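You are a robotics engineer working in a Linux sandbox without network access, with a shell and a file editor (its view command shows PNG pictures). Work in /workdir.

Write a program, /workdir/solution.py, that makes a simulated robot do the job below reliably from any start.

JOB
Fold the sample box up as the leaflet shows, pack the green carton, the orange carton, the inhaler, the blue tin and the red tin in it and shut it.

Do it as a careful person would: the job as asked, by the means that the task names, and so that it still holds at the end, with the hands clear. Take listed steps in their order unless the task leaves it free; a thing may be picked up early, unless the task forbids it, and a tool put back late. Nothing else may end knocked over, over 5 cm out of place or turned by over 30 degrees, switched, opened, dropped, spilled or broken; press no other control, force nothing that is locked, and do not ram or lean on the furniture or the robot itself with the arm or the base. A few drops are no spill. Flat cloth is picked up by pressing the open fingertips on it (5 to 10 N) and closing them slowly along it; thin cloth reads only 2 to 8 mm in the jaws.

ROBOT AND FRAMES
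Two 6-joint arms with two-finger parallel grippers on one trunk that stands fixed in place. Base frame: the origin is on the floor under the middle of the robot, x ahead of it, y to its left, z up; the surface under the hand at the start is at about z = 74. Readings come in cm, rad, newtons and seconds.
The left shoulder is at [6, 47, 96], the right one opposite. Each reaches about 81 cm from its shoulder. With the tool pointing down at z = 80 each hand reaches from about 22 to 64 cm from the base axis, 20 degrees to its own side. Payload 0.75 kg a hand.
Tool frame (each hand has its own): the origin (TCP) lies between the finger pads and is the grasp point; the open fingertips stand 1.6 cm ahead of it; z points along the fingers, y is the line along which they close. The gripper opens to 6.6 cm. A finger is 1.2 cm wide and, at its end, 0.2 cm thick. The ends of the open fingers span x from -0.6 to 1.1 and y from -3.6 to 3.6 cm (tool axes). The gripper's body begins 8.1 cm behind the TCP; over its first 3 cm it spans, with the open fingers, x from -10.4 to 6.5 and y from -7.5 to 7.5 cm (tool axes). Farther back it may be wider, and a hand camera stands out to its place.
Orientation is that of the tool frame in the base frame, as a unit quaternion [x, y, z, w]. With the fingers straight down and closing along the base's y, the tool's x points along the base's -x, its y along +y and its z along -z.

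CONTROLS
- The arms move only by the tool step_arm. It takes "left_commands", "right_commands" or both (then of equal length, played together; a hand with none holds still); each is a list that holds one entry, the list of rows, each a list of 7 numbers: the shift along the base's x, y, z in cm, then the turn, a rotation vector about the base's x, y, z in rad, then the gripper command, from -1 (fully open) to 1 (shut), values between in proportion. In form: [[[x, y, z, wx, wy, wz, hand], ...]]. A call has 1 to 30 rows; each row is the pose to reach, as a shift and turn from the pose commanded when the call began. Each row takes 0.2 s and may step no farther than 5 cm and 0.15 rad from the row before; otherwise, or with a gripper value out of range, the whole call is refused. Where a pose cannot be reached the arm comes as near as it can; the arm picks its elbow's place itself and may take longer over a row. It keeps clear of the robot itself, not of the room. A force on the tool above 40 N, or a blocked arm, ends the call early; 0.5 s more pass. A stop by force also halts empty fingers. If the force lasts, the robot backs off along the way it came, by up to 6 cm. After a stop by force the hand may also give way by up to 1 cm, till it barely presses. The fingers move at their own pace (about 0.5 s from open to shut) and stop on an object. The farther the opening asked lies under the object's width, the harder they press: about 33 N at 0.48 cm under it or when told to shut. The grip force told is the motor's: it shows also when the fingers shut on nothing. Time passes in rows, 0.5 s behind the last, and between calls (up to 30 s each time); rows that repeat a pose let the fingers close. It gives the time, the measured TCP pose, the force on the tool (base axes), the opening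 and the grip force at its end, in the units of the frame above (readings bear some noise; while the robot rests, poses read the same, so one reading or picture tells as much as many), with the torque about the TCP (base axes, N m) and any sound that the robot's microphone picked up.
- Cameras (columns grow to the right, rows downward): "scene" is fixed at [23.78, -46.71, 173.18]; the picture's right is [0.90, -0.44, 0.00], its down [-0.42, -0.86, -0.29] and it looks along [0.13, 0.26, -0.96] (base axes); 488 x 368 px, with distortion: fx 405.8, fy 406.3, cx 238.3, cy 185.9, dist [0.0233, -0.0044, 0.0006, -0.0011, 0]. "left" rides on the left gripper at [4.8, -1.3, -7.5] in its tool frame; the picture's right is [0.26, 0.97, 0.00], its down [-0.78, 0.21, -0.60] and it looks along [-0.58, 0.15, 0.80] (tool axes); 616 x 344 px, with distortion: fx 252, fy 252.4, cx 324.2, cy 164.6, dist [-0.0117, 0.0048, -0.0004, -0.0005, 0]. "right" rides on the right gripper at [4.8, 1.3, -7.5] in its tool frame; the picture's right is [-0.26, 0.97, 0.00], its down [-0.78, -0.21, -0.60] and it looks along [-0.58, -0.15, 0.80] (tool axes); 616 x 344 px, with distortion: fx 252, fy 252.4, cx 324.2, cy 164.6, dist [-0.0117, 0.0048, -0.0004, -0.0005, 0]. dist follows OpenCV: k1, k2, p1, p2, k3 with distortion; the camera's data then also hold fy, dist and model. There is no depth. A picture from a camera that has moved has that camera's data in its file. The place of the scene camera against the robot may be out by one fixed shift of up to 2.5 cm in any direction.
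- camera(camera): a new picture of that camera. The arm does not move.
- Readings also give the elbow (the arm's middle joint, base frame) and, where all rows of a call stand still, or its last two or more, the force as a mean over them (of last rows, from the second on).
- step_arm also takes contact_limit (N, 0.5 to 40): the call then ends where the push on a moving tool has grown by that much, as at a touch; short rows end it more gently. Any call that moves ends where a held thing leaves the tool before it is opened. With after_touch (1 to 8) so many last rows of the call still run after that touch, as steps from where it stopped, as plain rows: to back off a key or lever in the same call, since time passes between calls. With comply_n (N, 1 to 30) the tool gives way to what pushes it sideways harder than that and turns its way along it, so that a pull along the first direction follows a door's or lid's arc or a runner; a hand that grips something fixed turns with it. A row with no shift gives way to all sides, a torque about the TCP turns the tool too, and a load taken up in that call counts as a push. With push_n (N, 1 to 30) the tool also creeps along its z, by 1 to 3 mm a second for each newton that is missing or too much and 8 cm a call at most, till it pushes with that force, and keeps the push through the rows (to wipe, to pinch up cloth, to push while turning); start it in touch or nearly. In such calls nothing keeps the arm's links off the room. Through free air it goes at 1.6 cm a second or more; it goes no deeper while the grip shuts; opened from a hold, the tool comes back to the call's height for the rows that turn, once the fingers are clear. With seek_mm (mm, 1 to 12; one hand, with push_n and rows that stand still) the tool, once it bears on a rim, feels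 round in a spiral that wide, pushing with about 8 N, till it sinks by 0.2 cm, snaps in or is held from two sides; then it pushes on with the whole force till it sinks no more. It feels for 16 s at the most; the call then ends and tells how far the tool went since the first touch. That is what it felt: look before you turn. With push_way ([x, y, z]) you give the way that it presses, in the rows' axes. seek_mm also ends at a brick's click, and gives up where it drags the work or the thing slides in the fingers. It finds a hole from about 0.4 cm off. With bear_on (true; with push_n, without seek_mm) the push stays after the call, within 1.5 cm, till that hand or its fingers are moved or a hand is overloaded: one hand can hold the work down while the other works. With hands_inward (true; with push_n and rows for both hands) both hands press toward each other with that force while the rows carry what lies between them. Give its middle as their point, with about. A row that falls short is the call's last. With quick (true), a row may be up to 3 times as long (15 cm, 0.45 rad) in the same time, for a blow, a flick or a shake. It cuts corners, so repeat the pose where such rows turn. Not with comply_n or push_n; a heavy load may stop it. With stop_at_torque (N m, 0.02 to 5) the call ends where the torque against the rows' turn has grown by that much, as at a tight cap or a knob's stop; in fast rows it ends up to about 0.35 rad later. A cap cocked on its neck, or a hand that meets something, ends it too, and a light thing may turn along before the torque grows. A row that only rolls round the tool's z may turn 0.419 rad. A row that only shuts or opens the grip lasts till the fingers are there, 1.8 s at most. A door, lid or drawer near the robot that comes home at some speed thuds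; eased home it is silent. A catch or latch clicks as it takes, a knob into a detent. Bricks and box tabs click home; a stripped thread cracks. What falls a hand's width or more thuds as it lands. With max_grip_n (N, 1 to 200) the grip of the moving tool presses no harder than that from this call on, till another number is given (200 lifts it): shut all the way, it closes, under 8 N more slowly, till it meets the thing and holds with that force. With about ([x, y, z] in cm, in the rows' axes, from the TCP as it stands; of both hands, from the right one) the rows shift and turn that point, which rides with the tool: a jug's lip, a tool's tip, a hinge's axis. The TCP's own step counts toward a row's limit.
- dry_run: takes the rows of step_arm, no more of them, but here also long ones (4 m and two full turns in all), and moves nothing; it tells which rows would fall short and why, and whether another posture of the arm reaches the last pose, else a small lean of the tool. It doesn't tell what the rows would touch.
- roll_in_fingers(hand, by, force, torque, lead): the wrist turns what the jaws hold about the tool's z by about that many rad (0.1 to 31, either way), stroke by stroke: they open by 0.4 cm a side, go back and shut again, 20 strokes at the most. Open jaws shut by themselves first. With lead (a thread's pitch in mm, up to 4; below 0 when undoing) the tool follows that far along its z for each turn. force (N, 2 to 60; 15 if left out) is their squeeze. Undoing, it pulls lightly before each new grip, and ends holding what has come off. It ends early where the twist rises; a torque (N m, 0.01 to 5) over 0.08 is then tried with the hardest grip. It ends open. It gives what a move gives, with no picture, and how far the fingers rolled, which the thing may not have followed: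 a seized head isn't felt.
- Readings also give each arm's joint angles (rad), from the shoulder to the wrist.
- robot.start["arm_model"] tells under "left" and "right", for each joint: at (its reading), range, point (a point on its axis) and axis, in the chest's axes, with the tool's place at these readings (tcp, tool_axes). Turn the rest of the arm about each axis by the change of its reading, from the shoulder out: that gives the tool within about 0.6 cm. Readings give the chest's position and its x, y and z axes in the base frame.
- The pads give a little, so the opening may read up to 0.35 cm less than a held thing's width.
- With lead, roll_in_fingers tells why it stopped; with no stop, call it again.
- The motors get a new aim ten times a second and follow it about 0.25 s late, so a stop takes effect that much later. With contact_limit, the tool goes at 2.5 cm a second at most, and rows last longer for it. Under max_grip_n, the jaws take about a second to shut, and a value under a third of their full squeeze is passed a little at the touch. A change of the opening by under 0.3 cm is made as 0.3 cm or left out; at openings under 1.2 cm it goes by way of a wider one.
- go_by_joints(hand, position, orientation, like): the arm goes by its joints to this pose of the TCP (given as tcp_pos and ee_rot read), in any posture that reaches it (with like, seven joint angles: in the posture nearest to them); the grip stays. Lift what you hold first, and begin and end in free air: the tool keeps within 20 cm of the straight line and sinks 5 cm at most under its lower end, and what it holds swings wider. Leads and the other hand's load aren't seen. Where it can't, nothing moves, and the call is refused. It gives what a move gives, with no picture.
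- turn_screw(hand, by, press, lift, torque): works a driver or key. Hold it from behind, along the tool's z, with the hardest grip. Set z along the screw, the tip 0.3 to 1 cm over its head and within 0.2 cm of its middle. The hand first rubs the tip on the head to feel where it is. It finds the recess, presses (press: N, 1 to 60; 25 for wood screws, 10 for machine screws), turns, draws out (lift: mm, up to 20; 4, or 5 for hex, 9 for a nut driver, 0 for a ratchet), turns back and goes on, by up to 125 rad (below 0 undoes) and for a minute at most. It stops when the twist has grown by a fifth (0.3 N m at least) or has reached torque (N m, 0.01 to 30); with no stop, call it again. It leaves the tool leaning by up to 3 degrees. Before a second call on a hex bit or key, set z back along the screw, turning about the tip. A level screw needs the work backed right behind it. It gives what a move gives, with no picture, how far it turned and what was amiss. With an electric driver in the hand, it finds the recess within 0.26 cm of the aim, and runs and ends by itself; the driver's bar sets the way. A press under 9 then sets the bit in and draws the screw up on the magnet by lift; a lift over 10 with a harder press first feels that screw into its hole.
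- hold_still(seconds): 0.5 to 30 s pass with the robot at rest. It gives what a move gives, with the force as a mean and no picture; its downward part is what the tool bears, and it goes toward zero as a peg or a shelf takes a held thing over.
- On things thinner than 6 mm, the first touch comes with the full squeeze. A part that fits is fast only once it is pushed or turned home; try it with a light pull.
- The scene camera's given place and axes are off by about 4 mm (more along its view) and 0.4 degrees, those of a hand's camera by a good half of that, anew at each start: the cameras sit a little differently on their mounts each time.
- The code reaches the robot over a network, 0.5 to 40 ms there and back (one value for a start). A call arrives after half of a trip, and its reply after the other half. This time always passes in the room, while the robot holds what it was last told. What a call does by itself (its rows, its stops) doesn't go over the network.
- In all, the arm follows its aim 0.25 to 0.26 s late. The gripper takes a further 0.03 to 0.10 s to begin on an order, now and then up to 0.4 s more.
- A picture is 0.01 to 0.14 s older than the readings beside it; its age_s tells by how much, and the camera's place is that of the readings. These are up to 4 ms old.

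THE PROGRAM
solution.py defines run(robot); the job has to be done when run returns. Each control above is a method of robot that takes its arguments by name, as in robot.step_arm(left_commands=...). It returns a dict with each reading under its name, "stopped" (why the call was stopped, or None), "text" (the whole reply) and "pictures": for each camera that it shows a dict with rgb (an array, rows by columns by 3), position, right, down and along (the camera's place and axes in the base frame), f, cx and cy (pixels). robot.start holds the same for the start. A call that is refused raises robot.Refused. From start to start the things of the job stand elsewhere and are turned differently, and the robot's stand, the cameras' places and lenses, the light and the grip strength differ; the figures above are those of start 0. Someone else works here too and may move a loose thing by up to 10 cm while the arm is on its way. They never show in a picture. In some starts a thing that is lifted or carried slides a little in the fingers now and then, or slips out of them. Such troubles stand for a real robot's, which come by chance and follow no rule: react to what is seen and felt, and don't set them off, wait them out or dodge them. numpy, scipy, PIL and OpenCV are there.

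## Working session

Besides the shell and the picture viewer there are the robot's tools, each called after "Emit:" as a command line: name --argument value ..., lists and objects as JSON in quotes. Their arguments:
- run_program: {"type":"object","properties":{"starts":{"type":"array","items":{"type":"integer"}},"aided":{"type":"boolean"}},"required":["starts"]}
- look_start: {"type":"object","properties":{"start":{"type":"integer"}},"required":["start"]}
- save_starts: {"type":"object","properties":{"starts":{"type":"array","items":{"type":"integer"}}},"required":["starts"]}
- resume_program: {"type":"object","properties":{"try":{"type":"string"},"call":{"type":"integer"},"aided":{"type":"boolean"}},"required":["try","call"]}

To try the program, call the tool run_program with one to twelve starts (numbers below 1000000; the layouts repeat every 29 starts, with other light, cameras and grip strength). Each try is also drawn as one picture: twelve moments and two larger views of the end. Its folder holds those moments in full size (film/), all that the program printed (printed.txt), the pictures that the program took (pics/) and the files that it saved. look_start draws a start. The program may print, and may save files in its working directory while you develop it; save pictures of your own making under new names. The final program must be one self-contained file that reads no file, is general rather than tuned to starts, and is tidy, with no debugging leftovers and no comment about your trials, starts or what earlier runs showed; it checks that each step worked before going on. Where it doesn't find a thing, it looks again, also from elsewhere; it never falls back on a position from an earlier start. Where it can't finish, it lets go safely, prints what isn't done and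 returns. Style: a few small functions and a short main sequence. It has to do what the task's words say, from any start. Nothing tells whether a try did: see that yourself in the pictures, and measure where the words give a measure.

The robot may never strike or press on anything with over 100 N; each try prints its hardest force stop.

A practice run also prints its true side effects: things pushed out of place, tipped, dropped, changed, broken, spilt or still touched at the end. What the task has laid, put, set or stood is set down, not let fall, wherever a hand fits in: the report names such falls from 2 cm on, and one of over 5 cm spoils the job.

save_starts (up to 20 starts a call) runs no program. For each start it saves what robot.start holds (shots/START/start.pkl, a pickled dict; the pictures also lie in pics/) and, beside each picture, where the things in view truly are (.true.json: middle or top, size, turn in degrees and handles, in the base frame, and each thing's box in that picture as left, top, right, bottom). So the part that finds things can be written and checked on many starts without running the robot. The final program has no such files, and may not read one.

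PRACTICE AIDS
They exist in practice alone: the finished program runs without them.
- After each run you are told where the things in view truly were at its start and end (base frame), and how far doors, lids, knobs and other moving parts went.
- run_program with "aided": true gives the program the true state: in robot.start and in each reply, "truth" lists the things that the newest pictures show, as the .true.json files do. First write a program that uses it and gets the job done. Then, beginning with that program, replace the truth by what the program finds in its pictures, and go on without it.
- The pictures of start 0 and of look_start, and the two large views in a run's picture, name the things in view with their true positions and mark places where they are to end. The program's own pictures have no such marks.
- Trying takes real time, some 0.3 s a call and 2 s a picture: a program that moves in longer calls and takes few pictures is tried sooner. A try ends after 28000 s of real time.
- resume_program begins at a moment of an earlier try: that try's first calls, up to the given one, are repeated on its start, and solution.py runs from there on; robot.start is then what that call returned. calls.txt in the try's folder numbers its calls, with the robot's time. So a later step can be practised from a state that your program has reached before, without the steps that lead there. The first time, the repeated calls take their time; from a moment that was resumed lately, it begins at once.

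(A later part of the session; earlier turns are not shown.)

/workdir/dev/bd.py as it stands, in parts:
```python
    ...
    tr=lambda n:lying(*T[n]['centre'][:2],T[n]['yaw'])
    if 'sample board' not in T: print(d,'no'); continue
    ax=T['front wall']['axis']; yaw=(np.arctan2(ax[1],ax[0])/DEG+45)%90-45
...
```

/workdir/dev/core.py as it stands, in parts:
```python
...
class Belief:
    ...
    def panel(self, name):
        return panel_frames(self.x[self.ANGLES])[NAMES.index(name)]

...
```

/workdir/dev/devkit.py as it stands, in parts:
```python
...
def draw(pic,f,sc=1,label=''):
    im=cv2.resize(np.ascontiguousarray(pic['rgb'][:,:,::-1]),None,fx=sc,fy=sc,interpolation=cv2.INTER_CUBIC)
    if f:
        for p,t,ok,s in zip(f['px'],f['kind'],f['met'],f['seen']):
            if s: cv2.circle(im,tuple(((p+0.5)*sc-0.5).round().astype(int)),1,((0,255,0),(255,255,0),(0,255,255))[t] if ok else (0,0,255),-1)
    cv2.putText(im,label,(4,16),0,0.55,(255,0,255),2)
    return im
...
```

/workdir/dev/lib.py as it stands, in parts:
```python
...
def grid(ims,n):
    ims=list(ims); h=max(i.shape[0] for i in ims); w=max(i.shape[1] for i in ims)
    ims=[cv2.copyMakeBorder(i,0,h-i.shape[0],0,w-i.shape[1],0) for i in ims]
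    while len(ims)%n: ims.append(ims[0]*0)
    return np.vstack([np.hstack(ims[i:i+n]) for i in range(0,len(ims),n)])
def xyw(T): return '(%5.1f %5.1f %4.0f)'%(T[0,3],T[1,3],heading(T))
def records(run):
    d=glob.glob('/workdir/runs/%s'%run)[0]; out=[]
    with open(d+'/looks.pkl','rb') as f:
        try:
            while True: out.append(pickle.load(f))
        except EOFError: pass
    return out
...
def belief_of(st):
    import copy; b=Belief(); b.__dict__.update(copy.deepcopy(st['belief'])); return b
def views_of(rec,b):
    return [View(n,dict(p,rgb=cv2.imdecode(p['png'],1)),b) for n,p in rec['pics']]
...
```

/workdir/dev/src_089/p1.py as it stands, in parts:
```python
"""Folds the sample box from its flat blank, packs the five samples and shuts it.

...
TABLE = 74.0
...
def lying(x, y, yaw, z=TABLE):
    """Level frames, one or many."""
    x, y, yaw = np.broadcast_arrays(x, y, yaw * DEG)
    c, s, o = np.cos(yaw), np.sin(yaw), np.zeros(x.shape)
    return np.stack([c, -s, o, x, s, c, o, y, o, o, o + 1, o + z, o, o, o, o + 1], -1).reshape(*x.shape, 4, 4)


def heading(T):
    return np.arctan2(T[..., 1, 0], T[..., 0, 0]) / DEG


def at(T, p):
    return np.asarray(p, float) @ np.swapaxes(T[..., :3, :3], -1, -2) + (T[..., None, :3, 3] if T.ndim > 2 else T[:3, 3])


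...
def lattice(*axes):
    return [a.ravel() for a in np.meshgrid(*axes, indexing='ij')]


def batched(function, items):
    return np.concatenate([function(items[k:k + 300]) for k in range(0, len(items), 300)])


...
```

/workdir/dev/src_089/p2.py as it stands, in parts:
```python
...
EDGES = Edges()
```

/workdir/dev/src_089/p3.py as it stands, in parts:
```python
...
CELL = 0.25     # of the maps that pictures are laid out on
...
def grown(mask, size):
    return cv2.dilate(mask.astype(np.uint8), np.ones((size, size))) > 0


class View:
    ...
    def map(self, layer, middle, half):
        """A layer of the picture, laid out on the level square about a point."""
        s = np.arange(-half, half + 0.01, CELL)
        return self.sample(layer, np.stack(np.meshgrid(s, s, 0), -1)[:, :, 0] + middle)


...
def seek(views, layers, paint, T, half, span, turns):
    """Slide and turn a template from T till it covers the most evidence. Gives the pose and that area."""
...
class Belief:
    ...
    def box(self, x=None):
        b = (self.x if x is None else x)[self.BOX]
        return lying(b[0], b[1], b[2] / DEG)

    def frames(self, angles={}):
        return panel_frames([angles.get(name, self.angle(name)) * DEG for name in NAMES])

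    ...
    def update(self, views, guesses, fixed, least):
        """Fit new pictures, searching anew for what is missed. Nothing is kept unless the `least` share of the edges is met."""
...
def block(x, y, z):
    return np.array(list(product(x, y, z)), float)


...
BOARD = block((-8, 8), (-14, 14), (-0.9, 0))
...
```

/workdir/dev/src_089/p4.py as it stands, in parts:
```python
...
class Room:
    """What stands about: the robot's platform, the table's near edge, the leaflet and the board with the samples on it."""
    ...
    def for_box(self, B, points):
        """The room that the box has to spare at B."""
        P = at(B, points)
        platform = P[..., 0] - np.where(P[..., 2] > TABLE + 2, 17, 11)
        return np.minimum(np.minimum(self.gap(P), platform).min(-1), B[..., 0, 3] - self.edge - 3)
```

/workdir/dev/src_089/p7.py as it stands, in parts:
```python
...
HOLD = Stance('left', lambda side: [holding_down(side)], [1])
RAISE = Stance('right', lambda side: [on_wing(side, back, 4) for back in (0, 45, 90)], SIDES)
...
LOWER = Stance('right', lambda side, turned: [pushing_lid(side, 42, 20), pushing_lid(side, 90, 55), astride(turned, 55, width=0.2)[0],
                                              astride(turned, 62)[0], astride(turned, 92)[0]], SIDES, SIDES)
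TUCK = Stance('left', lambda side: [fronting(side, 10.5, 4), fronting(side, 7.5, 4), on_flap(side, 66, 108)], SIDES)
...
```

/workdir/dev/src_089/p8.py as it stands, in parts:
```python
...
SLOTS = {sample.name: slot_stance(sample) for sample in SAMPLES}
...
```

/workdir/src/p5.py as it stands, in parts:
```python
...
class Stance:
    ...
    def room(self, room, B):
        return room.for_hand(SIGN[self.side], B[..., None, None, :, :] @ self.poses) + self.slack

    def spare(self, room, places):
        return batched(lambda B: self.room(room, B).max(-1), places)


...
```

View /tmp/v.png

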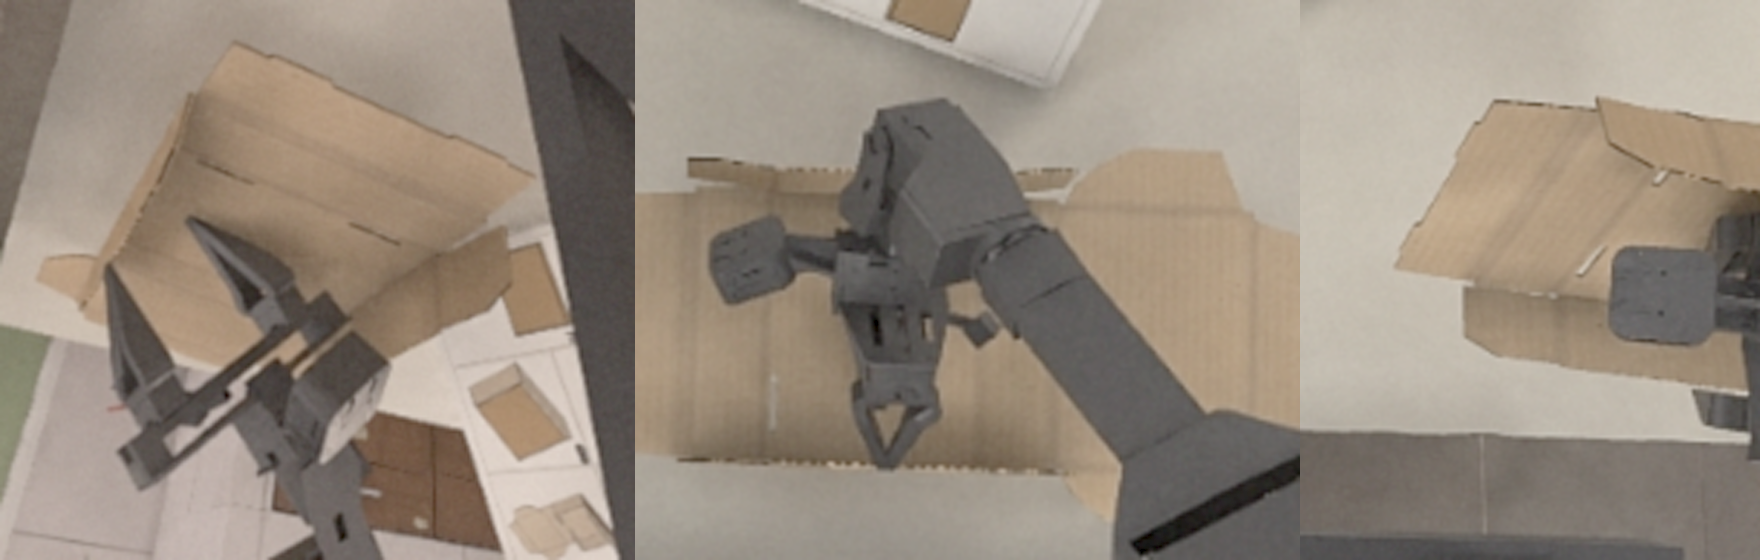

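```bash
cd /workdir/dev && cat mock2.py; cat > a2.py <<'E'
from lib import *
rec=records('089_start31')
S=dict(RAISE=RAISE,HOLD=HOLD,LOWER=LOWER,TUCK=TUCK,**{k[:3]:v for k,v in SLOTS.items()})
for r in rec:
    st=r['after']
    if not 900<st['t']<950: continue
    b=belief_of(st); room=Room(); room.__dict__.update(st['room'])
    print(st['t'],xyw(b.box()),{k:round(float(s.room(room,b.box()).max()),1) for k,s in S.items()})
F=b.frames()[EDGES.panel[::5]]; points=at(F,EDGES.point[::5,None])[:,0]
B=lying(*lattice(np.arange(24,47),np.arange(-33,-3,1.5),np.arange(-45,46,5)))
free=batched(lambda s:room.for_box(s,points),B); B=B[free>0.3]; free=free[free>0.3]
for load in (1.9,0):
  room.load=load
  sp={k:s.spare(room,B) for k,s in S.items()}
  for names in (list(S),['RAISE','HOLD'],['gre','ora','inh','blu','red'],['LOWER','TUCK']):
    m=np.min([sp[k] for k in names],0)
    print(load,names)
    for i in np.argsort(-m)[:3]: print('   ',xyw(B[i]),round(free[i],1),{k:round(float(v[i]),1) for k,v in sp.items()})
E
python a2.py
```

```text
"""Run the survey's moves against a kinematic stand-in (pictures are the start's), to catch errors."""
import sys,os,pickle,runpy,copy; sys.path.insert(0,'/workdir/dev')
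from lib import *
class Mock:
    class Refused(Exception): pass
    def __init__(s,n):
        s.start=pickle.load(open(f'/workdir/shots/{n}/start.pkl','rb')); s.r={k:v for k,v in s.start.items() if k!='pictures'}; s.n=0; s.aim={}
        for side in SIGN:
            q=np.delete(s.r[side+'_joint angles'],2); s.aim[side]=fk(SIGN[side],q-SAG*loads(SIGN[side],q,np.zeros(3),0)[0])
    def step_arm(s,**kw):
        s.n+=1
        for side in SIGN:
            rows=kw.get(side+'_commands')
            if not rows: continue
            rows=np.array(rows[0]); assert len(rows)<=30; A=s.aim[side]; prev=np.zeros(7); bad=None
            for w in rows:
                if norm(w[:3]-prev[:3])>5 or norm(rotvec(rot(w[3:6])@rot(prev[3:6]).T))>0.15: raise s.Refused('far')
                prev=w; T=pose(rot(w[3:6])@A[:3,:3],A[:3,3]+w[:3]); q=ik(SIGN[side],T)
                if q[2]<0.3 or (q<LIMITS[0]).any() or (q>LIMITS[1]).any() or q[4]<0.15: bad=q
            if bad is not None: print('call',s.n,side,'LIMIT',bad.round(2),sys._getframe(3).f_code.co_name,sys._getframe(4).f_code.co_name)
            s.aim[side]=T; q=q+SAG*loads(SIGN[side],q,np.zeros(3),0)[0]
            s.r[side+'_joint angles']=list(np.insert(q,2,0)); s.r[side+'_gripper_width']=round(max(getattr(s,'w',0.2),(1-w[6])*3.3),2)
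            s.r['t']+=0.5+0.2*len(rows)
        s.r['stopped']=None; s.r['text']=''
        return copy.deepcopy(s.r)
    def camera(s,camera): return dict(s.r,pictures={camera:s.start['pictures'][camera]},text='')
n=int(sys.argv[1]); os.makedirs('/tmp/mock',exist_ok=True); m=Mock(n); os.chdir('/tmp/mock'); os.system('rm -f looks.pkl')
G=runpy.run_path('/workdir/solution.py'); G=G['run'].__globals__
if len(sys.argv)>2:
    B,L,L2,D=pickle.load(open('/workdir/dev/lay.pkl','rb'))[n]
    IT={'green carton':(0,10.8),'orange carton':(0,4.2),'inhaler':(0.44,-2.62),'blue tin':(-3.7,-9.4),'red tin':(3.7,-9.4)}
    def sv(job):
        job.belief.place(B,1); job.room.leaflet=L; job.room.board=shift(0,0,0.9)@D
        for s in SAMPLES: job.seen[s.name]=shift(0,0,0.9)@D@shift(*IT[s.name],0)
        job.view=lambda name:None
    def lc(job,s): m.w=s.width; return job.seen[s.name]
    G['_locate']=lc; G['state']=lambda job:None
    def lk(job,guesses={}):
        for k,v in guesses.items(): job.belief.expect(k,v,1)
    G['_look']=lk; G['STEPS']=(('s',sv),)+G['STEPS'][1:]
G['run'](m); os.system('cat log.txt'); print(m.n,'calls')
910.5 ( 36.5 -30.4   22) {'RAISE': 3.4, 'HOLD': -16.9, 'LOWER': 7.1, 'TUCK': -3.3, 'gre': -14.5, 'ora': -11.6, 'inh': -12.0, 'blu': -17.4, 'red': -18.1}
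925.7 ( 30.5 -12.7   20) {'RAISE': 3.0, 'HOLD': 0.0, 'LOWER': 6.7, 'TUCK': -1.8, 'gre': 2.4, 'ora': 2.9, 'inh': 0.0, 'blu': 0.8, 'red': 0.2}
936.0 ( 30.9 -13.4   25) {'RAISE': 3.8, 'HOLD': 0.4, 'LOWER': 6.7, 'TUCK': -1.8, 'gre': 2.4, 'ora': 2.8, 'inh': -0.2, 'blu': 0.2, 'red': -1.3}
947.3 ( 28.9 -13.6    5) {'RAISE': 3.4, 'HOLD': -0.8, 'LOWER': 3.7, 'TUCK': 0.5, 'gre': 2.0, 'ora': 2.8, 'inh': 0.0, 'blu': -0.2, 'red': 0.4}
1.9 ['RAISE', 'HOLD', 'LOWER', 'TUCK', 'gre', 'ora', 'inh', 'blu', 'red']
    ( 29.0 -13.5    5) 0.4 {'RAISE': 3.3, 'HOLD': -0.7, 'LOWER': 3.7, 'TUCK': 0.7, 'gre': 2.0, 'ora': 2.9, 'inh': 0.0, 'blu': -0.2, 'red': 0.4}
    ( 28.0 -13.5   -5) 0.3 {'RAISE': 2.7, 'HOLD': -0.8, 'LOWER': -0.3, 'TUCK': 2.6, 'gre': 1.1, 'ora': 2.9, 'inh': 0.0, 'blu': 0.5, 'red': 0.5}
    ( 29.0 -12.0   10) 0.3 {'RAISE': 2.7, 'HOLD': -1.0, 'LOWER': 4.5, 'TUCK': -0.7, 'gre': 3.4, 'ora': 2.4, 'inh': 0.0, 'blu': 1.4, 'red': 1.0}
1.9 ['RAISE', 'HOLD']
    ( 31.0 -13.5   25) 0.4 {'RAISE': 3.7, 'HOLD': 0.4, 'LOWER': 6.7, 'TUCK': -1.8, 'gre': 2.3, 'ora': 2.7, 'inh': -0.1, 'blu': -0.0, 'red': -1.7}
    ( 30.0 -15.0   10) 0.5 {'RAISE': 4.4, 'HOLD': -0.0, 'LOWER': 4.9, 'TUCK': 0.0, 'gre': 0.9, 'ora': 3.1, 'inh': -0.4, 'blu': -2.8, 'red': -2.8}
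    ( 29.0 -15.0   -5) 0.4 {'RAISE': 3.2, 'HOLD': -0.2, 'LOWER': 0.6, 'TUCK': 3.6, 'gre': -2.4, 'ora': 3.0, 'inh': 0.3, 'blu': -2.8, 'red': -2.3}
1.9 ['gre', 'ora', 'inh', 'blu', 'red']
    ( 29.0  -9.0   20) 0.4 {'RAISE': 0.5, 'HOLD': -1.4, 'LOWER': 5.8, 'TUCK': -1.8, 'gre': 2.5, 'ora': 2.2, 'inh': 0.4, 'blu': 3.7, 'red': 1.5}
    ( 28.0 -10.5   10) 0.6 {'RAISE': 2.0, 'HOLD': -2.0, 'LOWER': 3.7, 'TUCK': -1.7, 'gre': 3.9, 'ora': 1.8, 'inh': 0.4, 'blu': 2.8, 'red': 0.4}
    ( 28.0 -12.0    5) 0.8 {'RAISE': 2.7, 'HOLD': -1.7, 'LOWER': 3.5, 'TUCK': -0.1, 'gre': 3.3, 'ora': 2.1, 'inh': 0.0, 'blu': 1.6, 'red': 0.2}
1.9 ['LOWER', 'TUCK']
    ( 33.0 -21.0    5) 3.1 {'RAISE': 5.9, 'HOLD': -5.9, 'LOWER': 3.6, 'TUCK': 3.3, 'gre': -6.4, 'ora': -2.8, 'inh': -2.8, 'blu': -8.1, 'red': -7.6}
    ( 33.0 -19.5    5) 2.2 {'RAISE': 5.3, 'HOLD': -4.5, 'LOWER': 4.2, 'TUCK': 3.3, 'gre': -5.1, 'ora': -2.8, 'inh': -0.4, 'blu': -6.6, 'red': -6.2}
    ( 34.0 -22.5    5) 4.5 {'RAISE': 6.3, 'HOLD': -7.7, 'LOWER': 4.0, 'TUCK': 3.2, 'gre': -8.2, 'ora': -3.9, 'inh': -2.9, 'blu': -9.8, 'red': -9.4}
0 ['RAISE', 'HOLD', 'LOWER', 'TUCK', 'gre', 'ora', 'inh', 'blu', 'red']
    ( 29.0 -13.5    5) 0.4 {'RAISE': 3.3, 'HOLD': -0.7, 'LOWER': 3.7, 'TUCK': 0.7, 'gre': 2.0, 'ora': 2.9, 'inh': 0.0, 'blu': -0.2, 'red': 0.4}
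    ( 28.0 -13.5   -5) 0.3 {'RAISE': 2.7, 'HOLD': -0.8, 'LOWER': -0.3, 'TUCK': 2.6, 'gre': 1.1, 'ora': 2.9, 'inh': 0.0, 'blu': 0.5, 'red': 0.5}
    ( 29.0 -12.0   10) 0.3 {'RAISE': 2.7, 'HOLD': -1.0, 'LOWER': 4.5, 'TUCK': -0.7, 'gre': 3.4, 'ora': 2.4, 'inh': 0.0, 'blu': 1.4, 'red': 1.0}
0 ['RAISE', 'HOLD']
    ( 31.0 -13.5   25) 0.4 {'RAISE': 3.7, 'HOLD': 0.4, 'LOWER': 6.7, 'TUCK': -1.8, 'gre': 2.3, 'ora': 2.7, 'inh': -0.1, 'blu': -0.0, 'red': -1.7}
    ( 30.0 -15.0   10) 0.5 {'RAISE': 4.4, 'HOLD': -0.0, 'LOWER': 4.9, 'TUCK': 0.0, 'gre': 0.9, 'ora': 3.1, 'inh': -0.4, 'blu': -2.8, 'red': -2.8}
    ( 29.0 -15.0   -5) 0.4 {'RAISE': 3.2, 'HOLD': -0.2, 'LOWER': 0.6, 'TUCK': 3.6, 'gre': -2.4, 'ora': 3.0, 'inh': 0.3, 'blu': -2.8, 'red': -2.3}
0 ['gre', 'ora', 'inh', 'blu', 'red']
    ( 29.0  -9.0   20) 0.4 {'RAISE': 0.5, 'HOLD': -1.4, 'LOWER': 5.8, 'TUCK': -1.8, 'gre': 2.5, 'ora': 2.2, 'inh': 0.4, 'blu': 3.7, 'red': 1.5}
    ( 28.0 -10.5   10) 0.6 {'RAISE': 2.0, 'HOLD': -2.0, 'LOWER': 3.7, 'TUCK': -1.7, 'gre': 3.9, 'ora': 1.8, 'inh': 0.4, 'blu': 2.8, 'red': 0.4}
    ( 28.0 -12.0    5) 0.8 {'RAISE': 2.7, 'HOLD': -1.7, 'LOWER': 3.5, 'TUCK': -0.1, 'gre': 3.3, 'ora': 2.1, 'inh': 0.0, 'blu': 1.6, 'red': 0.2}
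0 ['LOWER', 'TUCK']
    ( 33.0 -21.0    5) 3.1 {'RAISE': 5.9, 'HOLD': -5.9, 'LOWER': 3.6, 'TUCK': 3.3, 'gre': -6.4, 'ora': -2.8, 'inh': -2.8, 'blu': -8.1, 'red': -7.6}
    ( 33.0 -19.5    5) 2.2 {'RAISE': 5.3, 'HOLD': -4.5, 'LOWER': 4.2, 'TUCK': 3.3, 'gre': -5.1, 'ora': -2.8, 'inh': -0.4, 'blu': -6.6, 'red': -6.2}
    ( 34.0 -22.5    5) 4.5 {'RAISE': 6.3, 'HOLD': -7.7, 'LOWER': 4.0, 'TUCK': 3.2, 'gre': -8.2, 'ora': -3.9, 'inh': -2.9, 'blu': -9.8, 'red': -9.4}
```

```bash
cd /workdir/dev && cat > a4.py <<'E'
from lib import *
for d in sorted(glob.glob('../runs/08[69]*/looks.pkl')):
    run=d.split('/')[-2]; rec=records(run)
    st=rec[0]['after']; b=belief_of(st); tr=st['truth']
    tb=tr['sample board']; E=b.box()[:2,3]-tr['sample box']['centre'][:2]; D=st['room']['board']
    e=D[:2,3]-tb['centre'][:2]-E
    end=rec[-1]['after']['truth']['sample board']
    out=[]
    for r in rec[1:]:
        if r['kind']!='look' or len(out)>=40: continue
        s=r['after']; bb=belief_of(s); V=views_of(r,bb)[-3:]
        def paint(draw): return 2 * draw(BOARD) - grown(draw(BOARD), 13)
        layers = [np.clip(-v.brown / 0.05 - 2.4, -1, 1) * np.clip(v.light / 0.1 - 3, 0, 1) * (v.brown < 0.45) * (v.green > -0.08)* ((v.light < 0.8) | (v.brown > -0.06)) for v in V]
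        if int(s['t'])%5: continue
        T,a=seek(V,layers,paint,D,19,6,range(-12,13,2))
        t=s['truth']; EE=bb.box()[:2,3]-t['sample box']['centre'][:2]
        x=T[:2,3]-t['sample board']['centre'][:2]-EE
        out.append('%.1f,%.1f,%.0f/%.0f'%(*x,(heading(T)-t['sample board']['yaw']+90)%180-90,a))
    print(run,np.round(e,1),'%.0f'%((heading(D)-tb['yaw']+90)%180-90),'moved',np.round(np.subtract(end['centre'][:2],tb['centre'][:2]),1),' '.join(out[:7]),flush=True)
E
timeout 550 python a4.py
```

```text
086_start0 [0.3 0.8] 1 moved [0.1 0.1] 0.1,0.5,3/763 0.1,0.2,3/534 0.2,0.3,3/505 0.2,0.2,3/538 0.2,0.3,3/503 -0.1,0.8,3/799 -0.1,0.6,3/640
086_start11 [0.3 1.3] 1 moved [ 0.1 -0.1] 0.5,1.6,-1/396 0.4,1.6,-1/396 0.5,1.3,-1/403 0.5,1.6,-1/396 -0.0,0.8,3/688 0.1,1.1,3/691 -0.0,1.3,3/806
086_start14 [1.2 0.9] -1 moved [-0.4  4.4] 1.3,1.2,-1/670 1.8,1.5,-1/437 1.2,-0.3,-1/551 1.2,-0.4,-1/612 1.2,-0.3,-1/605 0.2,-0.0,3/522 0.2,-0.1,3/555
086_start15 [0.2 1.2] 2 moved [0. 0.] 0.3,0.8,2/741 -0.9,0.8,2/797 -0.3,0.8,2/729 -0.6,0.8,2/732 -0.9,0.6,2/599 -0.9,0.5,2/594 -0.9,0.5,2/587
086_start16 [0.8 0.7] 1 moved [ 0.  -0.1] 0.0,0.3,1/742 0.9,0.7,-1/789 0.4,0.5,1/590 0.4,0.5,1/562 0.6,0.4,1/392 0.4,0.4,1/574 0.7,0.8,1/754
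086_start17 [-0.4  1.4] 3 moved [0. 0.] -0.2,1.7,1/597 -0.2,1.3,1/591 -0.2,1.4,-1/428 -0.0,1.3,-1/384 -0.4,1.2,1/358 0.0,1.2,1/579 -0.9,1.1,3/505
086_start18 [-0.   0.4] -1 moved [0. 0.] -0.3,0.4,-1/643 -0.2,0.5,-1/655 -0.5,0.1,-1/573 -0.3,0.4,-1/574 -0.3,0.7,-1/512 -0.2,1.0,-1/659 -0.3,0.8,-1/801
086_start19 [0.5 0.8] -4 moved [0. 0.] 0.3,0.6,-4/723 0.3,0.6,-4/733 0.1,1.1,-2/485 0.1,0.9,-2/514 0.6,1.1,-4/499 0.5,0.5,-4/587 0.5,0.1,-4/629
086_start21 [0.5 1.1] 0 moved [0. 0.] 0.7,1.1,2/781 1.1,0.5,2/528 0.3,-0.4,0/567 0.3,-0.4,0/569 0.0,0.4,-2/754 0.0,0.3,-2/717 0.2,0.0,-2/715
086_start25 [0.9 0.3] -4 moved [ 0.  -0.1] 1.0,-0.1,-4/609 1.0,-0.2,-4/610 1.3,-0.1,-4/618 1.3,-0.2,-4/738 1.4,-0.2,-4/683 1.2,-0.2,-4/676 0.6,0.4,-2/461
086_start3 [0.3 0.7] -2 moved [0.1 0. ] -0.4,0.1,-4/782 -0.4,0.6,-2/703 -0.7,0.7,0/518 -0.6,0.4,-2/562 -0.4,0.2,-4/555 -0.8,0.7,0/559 0.5,0.0,-4/593
086_start5 [0.8 1.5] 0 moved [0. 0.] 0.6,1.2,0/863 0.4,1.2,0/605 0.4,1.1,0/798 0.4,1.1,0/792 0.4,0.8,2/807 0.4,0.1,2/630 0.1,-0.1,2/638
089_start31 [0.2 0.9] 0 moved [-0.6  6.7] -0.1,0.7,2/806 -0.0,0.6,2/730 -0.1,0.6,2/716 -0.0,0.1,2/531 0.1,0.1,2/555 -0.4,0.0,4/562 -0.4,0.0,2/561
089_start41 [0.  1.1] -1 moved [0. 0.] 0.1,0.9,-1/789 0.4,1.1,-3/685 0.4,1.1,-3/521 0.1,0.9,-3/341 0.3,0.8,-3/373 0.4,0.8,-3/351 0.4,0.6,-3/353
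089_start42 [-0.1  1.2] 1 moved [0. 0.] -0.5,1.0,1/817 -0.5,1.1,1/365 -0.6,1.3,1/753 -0.8,1.0,1/623 -0.7,1.0,1/620 -0.3,1.3,1/796 0.2,1.0,3/724
089_start43 [0.9 0.9] 0 moved [0. 0.] 1.0,0.9,0/601 1.3,1.3,0/418 0.3,0.8,0/312
089_start49 [0.7 0.6] -2 moved [0. 0.] -0.5,0.1,-4/798 -0.6,0.1,-4/771 0.4,-0.1,-4/619 -0.6,0.3,-4/664 0.4,0.2,-4/674 0.4,0.0,-4/608 -0.9,0.3,-4/650
089_start50 [0.2 0.8] 2 moved [0. 0.] -0.0,0.8,0/829 -0.3,1.1,2/826 -0.0,0.9,2/821
089_start51 [0.1 1.3] 1 moved [0. 0.] 0.3,1.4,1/724 0.4,1.3,1/679 -0.2,0.8,1/491 -0.2,0.8,1/580 -0.1,0.8,1/676 -0.0,0.9,1/678 -0.0,0.9,1/678
089_start52 [0.8 1.9] -3 moved [0. 0.] 0.6,1.8,-3/557 0.6,2.1,-3/544 0.7,1.8,-3/530 0.7,1.9,-3/616 0.4,1.0,-3/596 0.9,0.4,-1/547 0.2,0.2,-3/641
089_start53 [0.4 0.5] -3 moved [0. 0.] 0.4,0.6,-3/552 0.4,0.6,-3/544 0.4,0.7,-3/563 0.7,0.4,-3/521 0.4,0.6,-3/698 0.6,0.6,-3/731 0.8,-0.4,-1/528
089_start55 [0.5 0.7] -4 moved [0.1 0. ] 0.2,0.8,-4/789 0.3,0.7,-4/795 0.5,0.8,-4/710 0.6,0.6,-4/553 0.6,0.5,-4/566 0.7,0.7,-4/572 0.4,0.5,-4/532
089_start56 [-0.5  1.1] -1 moved [0. 0.] -1.0,0.6,-3/637 0.3,-0.4,-1/641 0.6,-0.1,-1/642 -0.4,0.9,-1/822 0.6,0.5,-1/850 -0.9,0.6,-1/696
089_start57 [-0.5  1.1] 2 moved [0. 0.] -0.5,1.0,2/900 -0.4,1.0,2/880 -0.5,1.1,0/871 -0.5,1.0,2/773 -0.6,1.0,2/490 -0.6,0.7,0/525 -0.6,0.9,0/502
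```

```bash
cd /workdir/dev && cat > a5.py <<'E'
from lib import *
ims=[]
for run in ('089_start52','089_start31'):
    rec=records(run); r=rec[0]; st=r['after']; b=belief_of(st); tr=st['truth']; V=views_of(r,b)
    tb=tr['sample board']; E=b.box()[:2,3]-tr['sample box']['centre'][:2]; D=st['room']['board']; print(tb)
    Tt=lying(*(tb['centre'][:2]+E),tb['yaw'],TABLE+0.9); k=0
    for v in V[::-1]:
        L=np.clip(-v.brown / 0.05 - 2.4, -1, 1) * np.clip(v.light / 0.1 - 3, 0, 1) * (v.brown < 0.45) * (v.green > -0.08)* ((v.light < 0.8) | (v.brown > -0.06))
        m=v.map(L,Tt[:3,3],19)
        if (m>0.5).sum()<2500 or k>=4: continue
        k+=1
        for im in (v.map(v.pic['rgb'][:,:,::-1],Tt[:3,3],19).astype(np.uint8),cv2.cvtColor(((m+1)*127).astype(np.uint8),cv2.COLOR_GRAY2BGR)):
            im=cv2.resize(im,None,fx=2,fy=2)
            for T,c in ((Tt,(0,255,0)),(D,(0,0,255))):
                P=(at(T,[(-8,-14,0),(8,-14,0),(8,14,0),(-8,14,0)])-Tt[:3,3])[:,:2]
                cv2.polylines(im,[((P+19)/CELL*2).astype(np.int32)],True,c,1)
            cv2.putText(im,v.name,(3,15),0,0.5,(255,0,255),1); ims.append(im)
cv2.imwrite('/tmp/v.png',grid(ims,4))
E
python a5.py
```

```text
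{'name': 'sample board', 'centre': [53.0, 10.8, 74.4], 'size': [16.0, 28.0, 0.9], 'yaw': -13.0, 'tilt': 0, 'foot_top_z': [74.0, 74.9]}
{'name': 'sample board', 'centre': [40.9, 5.6, 74.4], 'size': [16.0, 28.0, 0.9], 'yaw': -159.0, 'tilt': 0, 'foot_top_z': [74.0, 74.9]}
```

View /tmp/v.png

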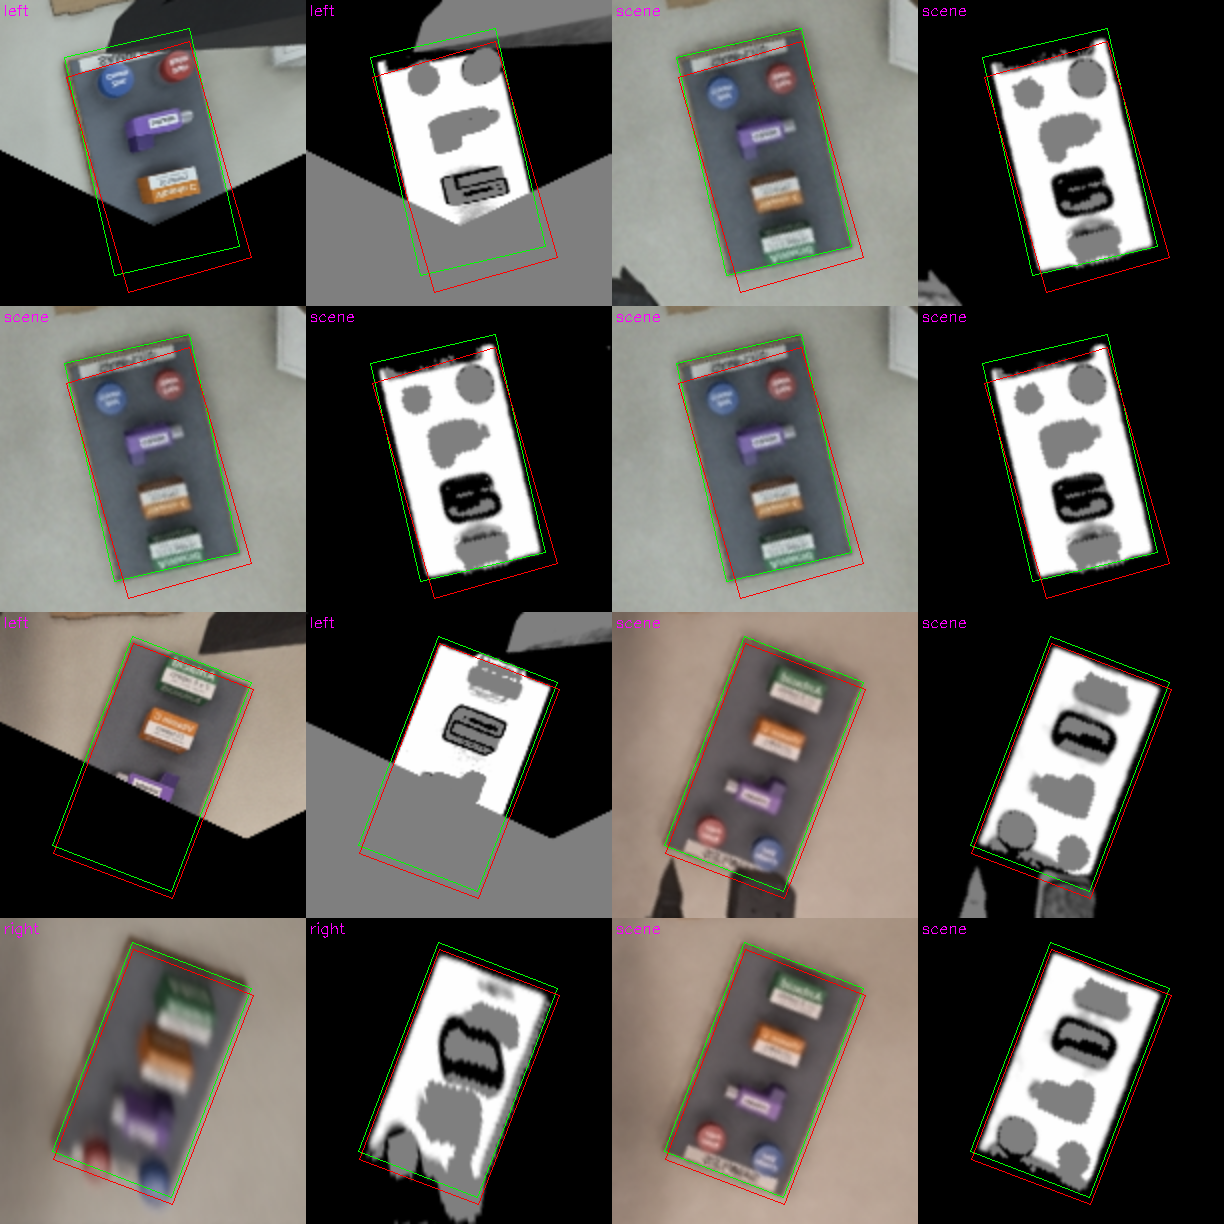

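```bash
cd /workdir/dev && cat ed.py; cat > a4.py <<'E'
from lib import *
BOARD, STRIP = block((-7.8, 7.8), (-13.8, 13.8), [0]), block((-6.5, 6.5), (-13.8, -11.5), [0])
def paint(draw): return 2 * draw(BOARD) - grown(draw(BOARD), 13) - 1.5 * draw(STRIP)
def lay(V): return [np.clip(-v.brown / 0.05 - 2.4, -1, 1) * np.clip(v.light / 0.1 - 3, 0, 1) * (v.brown < 0.45) * (v.green > -0.08)* ((v.light < 0.8) | (v.brown > -0.06)) for v in V]
for d in sorted(glob.glob('../runs/08[69]*/looks.pkl'))[int(sys.argv[1])::2]:
    run=d.split('/')[-2]; rec=records(run)
    st=rec[0]['after']; b=belief_of(st); tr=st['truth']; V=views_of(rec[0],b)
    tb=tr['sample board']; E=b.box()[:2,3]-tr['sample box']['centre'][:2]
    T = lying(47, 15, 0, TABLE + 0.9); L=lay(V); t0=time.process_time()
    for span, turns in ((22, range(0, 180, 6)), (3, [a+b for a in (0,180) for b in range(-5, 6)])):
        T, area = seek(V, L, paint, T, 19, span, turns)
    D=T; e=D[:2,3]-tb['centre'][:2]-E; t0=time.process_time()-t0
    out=[]
    for r in rec[1:]:
        if r['kind']!='look' or len(out)>=7: continue
        s=r['after']
        if int(s['t'])%6: continue
        bb=belief_of(s); V=views_of(r,bb)[-3:]
        T,a=seek(V,lay(V),paint,D,19,5,range(-9,10,3))
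        t=s['truth']; EE=bb.box()[:2,3]-t['sample box']['centre'][:2]
        x=T[:2,3]-t['sample board']['centre'][:2]-EE
        out.append('%.1f,%.1f,%.0f/%.0f'%(*x,(heading(T)-t['sample board']['yaw']+90)%180-90,a))
    print(run,np.round(e,1),'%.0f'%((heading(D)-tb['yaw']+180)%360-180),'%.1fs'%t0,' '.join(out[:7]),flush=True)
E
(timeout 550 python a4.py 0 > /tmp/o0.txt & timeout 550 python a4.py 1 > /tmp/o1.txt; wait); cat /tmp/o0.txt /tmp/o1.txt
```

```text
def sub(f,a,b,n=1):
    f='/workdir/'+f; s=open(f).read(); assert a in s,(f,a[:60]); assert n==0 or s.count(a)==n,(f,a[:60],s.count(a)); open(f,'w').write(s.replace(a,b))
def cut(f,a,z,b):
    """replace from the start of a up to (not including) z"""
    f='/workdir/'+f; s=open(f).read(); i=s.index(a); j=s.index(z,i+1) if z else len(s); open(f,'w').write(s[:i]+b+s[j:])
086_start0 [ 0.8 -1.7] -178 1.3s 0.9,-1.8,2/839 0.7,-1.8,2/542 0.7,-1.8,2/474 0.6,-1.4,2/726 0.6,-1.9,2/815 0.6,-1.9,2/1026 0.5,-1.9,2/1057
086_start14 [-0.1 -0.1] -2 1.3s -0.0,0.1,-2/799 0.0,0.1,-2/797 -0.2,0.2,-2/787 -0.2,0.3,-2/711 -0.1,0.2,-2/716 -0.7,-0.1,1/315 -1.1,-0.4,1/319
086_start16 [0.  0.2] 0 1.3s 0.2,0.5,0/871 0.1,0.4,0/910 0.1,0.5,0/630 0.1,0.4,0/631 0.1,0.2,0/653 0.2,0.5,0/628 -0.1,0.1,0/503
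086_start18 [ 1.2 -1.1] -180 1.2s 1.2,-1.0,0/725 1.2,-1.1,0/730 1.0,-1.1,0/904 0.7,-1.1,0/624 0.7,-1.1,0/625 0.8,-1.3,0/632 0.9,-1.0,0/626
086_start21 [ 1.8 -0.6] -180 1.3s 1.6,-0.4,0/718 1.6,-0.5,0/728 1.6,-0.5,0/578 1.6,-0.4,0/609 1.6,-0.5,0/567 1.6,-0.7,0/639 1.5,-0.1,0/817
086_start3 [0.6 0.2] -1 1.3s 0.6,0.1,-1/871 0.8,0.1,-4/602 0.5,0.2,-1/947 0.5,0.2,-1/938 0.5,0.3,-1/886 0.5,0.3,-1/900 0.6,0.3,-1/944
089_start31 [ 0.7 -1.8] -179 1.3s 0.7,-1.7,1/595 0.4,-1.6,1/639 0.4,-1.7,1/631 0.7,-1.7,1/596 0.7,-1.2,1/657 0.3,-1.8,4/658 0.3,-1.8,4/657
089_start42 [-2.1 -0.8] -178 1.3s -2.2,-0.7,2/916 -2.3,-0.9,2/693 -2.2,-0.8,2/397 -2.2,-0.9,2/396 -2.2,-0.9,2/446 -2.3,-0.9,2/397 -2.4,-0.7,2/892
089_start49 [0.4 0.1] -2 1.3s 0.5,0.1,-2/939 0.4,0.1,-2/958 0.5,0.2,-2/1021 0.4,-0.1,-2/716 0.4,0.2,-2/842 0.7,0.3,-2/982
089_start51 [-0.7  0. ] 1 1.4s -0.6,0.1,1/859 -0.6,0.1,1/809 -0.7,0.0,1/547 -0.6,0.0,1/980 -0.2,0.1,1/869 -0.5,0.2,1/790 -0.6,0.1,1/1228
089_start53 [-0.6 -2. ] 179 1.4s -0.4,-1.8,-1/900 -0.6,-1.7,-1/797 -0.6,-1.6,-1/624 -0.6,-1.6,-1/616 -0.6,-1.6,-1/630 -0.3,-1.6,-1/586 -0.3,-1.6,-1/585
089_start56 [0.5 0.1] 0 1.3s 0.3,0.3,0/951 0.3,0.1,0/666 0.6,-0.2,-3/651 0.3,0.0,-3/652 0.5,-0.1,-3/708 0.3,0.2,0/958 0.4,0.1,0/687
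086_start11 [ 0.3 -0.4] 0 1.3s 0.5,-0.5,0/706 0.4,-0.7,0/446 -0.3,-0.4,0/613 0.5,-0.7,0/457 0.3,-0.2,3/782 0.3,-0.4,3/659 0.2,-0.4,3/937
086_start15 [-0.1  0.7] 2 1.3s -0.1,0.7,2/924 -0.0,0.5,2/858 0.1,0.3,2/638 -0.1,0.6,2/609 0.1,0.6,2/791 0.1,0.3,2/648 0.0,0.2,2/652
086_start17 [ 0.1 -0.1] 0 1.3s 0.1,-0.4,0/709 0.1,-0.3,0/701 0.0,-0.2,0/659 0.0,-0.4,0/479 -0.1,-0.4,0/449 0.0,0.2,0/654 0.4,0.0,0/762
086_start19 [ 0.2 -0.7] -2 1.3s 0.1,-0.3,-2/762 0.0,-0.6,-2/680 0.3,-0.6,-2/631 0.1,-0.6,-2/591 0.2,-0.4,-2/593 0.2,-0.4,-2/705 0.2,-0.5,-2/745
086_start25 [-0.1  0.3] -1 1.3s -0.1,0.1,-4/813 0.1,-0.3,-1/593 0.1,0.5,-1/650 0.1,0.4,-1/563 0.1,0.4,-1/532 0.1,0.4,-1/707 -0.2,0.2,-1/660
086_start5 [-0.4  0.2] 0 1.3s -0.4,0.4,0/564 -0.4,0.1,0/740 -0.4,0.3,0/1050
089_start41 [-0.2 -0.6] -1 1.3s -0.2,-0.6,-1/908 -0.1,-0.9,-1/800 0.1,-0.9,-1/799 -0.2,-0.9,-1/805 0.1,-0.9,-4/400 0.2,-0.9,-1/509 0.1,-0.9,-1/518
089_start43 [-0.1  0.2] 0 1.3s -0.3,0.3,0/790 -0.3,0.0,0/698 -0.3,0.2,0/748 -0.2,0.3,0/527 -0.2,0.3,0/525 -0.3,0.3,0/350 -0.2,0.3,0/526
089_start50 [ 1.2 -0.5] -178 1.3s 1.2,-0.3,2/944 1.2,-0.5,2/901 1.2,-0.8,2/843
089_start52 [ 0.1 -0.4] -1 1.3s -0.1,-0.2,-1/637 -0.1,-0.2,-1/626 0.3,0.1,-1/847 -0.0,-0.1,-1/682
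089_start55 [ 0.2 -0.8] -3 1.4s 0.2,-0.5,-3/892 0.4,-0.5,0/752 0.1,-0.2,0/607 0.2,-0.3,0/619 0.3,-0.1,-3/880 0.6,-0.2,0/683 0.2,-0.2,-3/800
089_start57 [-2.  -1.2] -178 1.3s -2.0,-1.2,2/883 -1.6,-1.2,2/725 -1.9,-0.9,2/934 -1.9,-0.9,2/926 -1.9,-0.6,-1/845
```

```bash
cd /workdir/dev && cat > a4.py <<'E'
from lib import *
BOARD = block((-7.9, 7.9), (-13.9, 13.9), [0])
def paint(draw): return 2 * draw(BOARD) - grown(draw(BOARD), 13)
def lay(V,lo): return [np.clip(-v.brown / 0.05 - 2.4, lo, 1) * np.clip(v.light / 0.1 - 3, 0, 1) * (v.brown < 0.45) * (v.green > -0.08)* ((v.light < 0.8) | (v.brown > -0.06)) for v in V]
for d in sorted(glob.glob('../runs/08[69]*/looks.pkl'))[int(sys.argv[1])::2]:
    run=d.split('/')[-2]; rec=records(run)
    st=rec[0]['after']; b=belief_of(st); tr=st['truth']; V=views_of(rec[0],b)
    tb=tr['sample board']; E=b.box()[:2,3]-tr['sample box']['centre'][:2]; out=[]
    for lo in (-1,-0.3,-0.1):
        T = lying(47, 15, 0, TABLE + 0.9); L=lay(V,lo)
        for span, turns in ((22, range(0, 180, 6)), (2, range(-5, 6))):
            T, area = seek(V, L, paint, T, 19, span, turns)
        out.append('%5.1f %5.1f %3.0f |'%(*(T[:2,3]-tb['centre'][:2]-E),(heading(T)-tb['yaw']+90)%180-90))
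    print(run.ljust(12),*out,flush=True)
E
(timeout 550 python a4.py 0 > /tmp/o0.txt & timeout 550 python a4.py 1 > /tmp/o1.txt; wait); cat /tmp/o0.txt /tmp/o1.txt
```

```text
086_start0     0.3   0.5   0 |   0.3   0.5   0 |   0.3   0.5   0 |
086_start14    0.9   0.4  -2 |   0.9   0.4  -2 |   0.9   0.4  -2 |
086_start16    0.8   0.4   0 |   0.8   0.4   0 |   0.8   0.4   0 |
086_start18   -0.0   0.2   0 |  -0.0   0.2   0 |  -0.0   0.2   0 |
086_start21    0.0   0.6  -1 |   0.3   0.4  -1 |   0.3   0.4  -1 |
086_start3     0.3   0.4  -1 |   0.3   0.4   0 |   0.1   0.4   0 |
089_start31   -0.1   0.4   0 |  -0.1   0.4   0 |  -0.1   0.4   0 |
089_start42   -0.4   0.7   1 |  -0.4   0.7   1 |  -0.4   0.7   1 |
089_start49    0.2   0.1  -3 |   0.4   0.4  -1 |   0.4   0.4  -1 |
089_start51    0.1   0.8   0 |   0.1   0.8   0 |  -0.2   0.5   0 |
089_start53    0.4   0.3   0 |   0.4   0.3   0 |   0.2   0.3   0 |
089_start56   -0.5   0.6   0 |  -0.5   0.6   0 |  -0.5   0.6   0 |
086_start11    0.0   0.6   1 |   0.0   0.6   1 |   0.3   0.6   0 |
086_start15   -0.1   0.7   3 |  -0.1   0.7   2 |  -0.1   0.7   2 |
086_start17   -0.4   1.1   1 |  -0.4   1.1   1 |  -0.4   0.9   1 |
086_start19    0.2   0.6  -3 |   0.2   0.3  -3 |   0.2   0.3  -3 |
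086_start25    0.7   0.3  -1 |   0.9   0.3  -1 |   0.9   0.3  -1 |
086_start5     0.6   1.0   1 |   0.6   1.0   0 |   0.3   0.7   0 |
089_start41    0.0   0.6  -2 |  -0.2   0.6  -1 |  -0.2   0.4  -1 |
089_start43    0.7   0.7   0 |   0.7   0.7   0 |   0.7   0.7   0 |
089_start50    0.2   0.5   1 |   0.5   0.3   1 |   0.5   0.0   0 |
089_start52    0.6   1.1  -3 |   0.3   0.6  -3 |   0.3   0.4  -2 |
089_start55    0.5   0.5  -4 |   0.2   0.5  -2 |   0.2   0.5  -2 |
089_start57   -0.5   0.8   1 |  -0.5   0.8   1 |  -0.5   0.8   1 |
```

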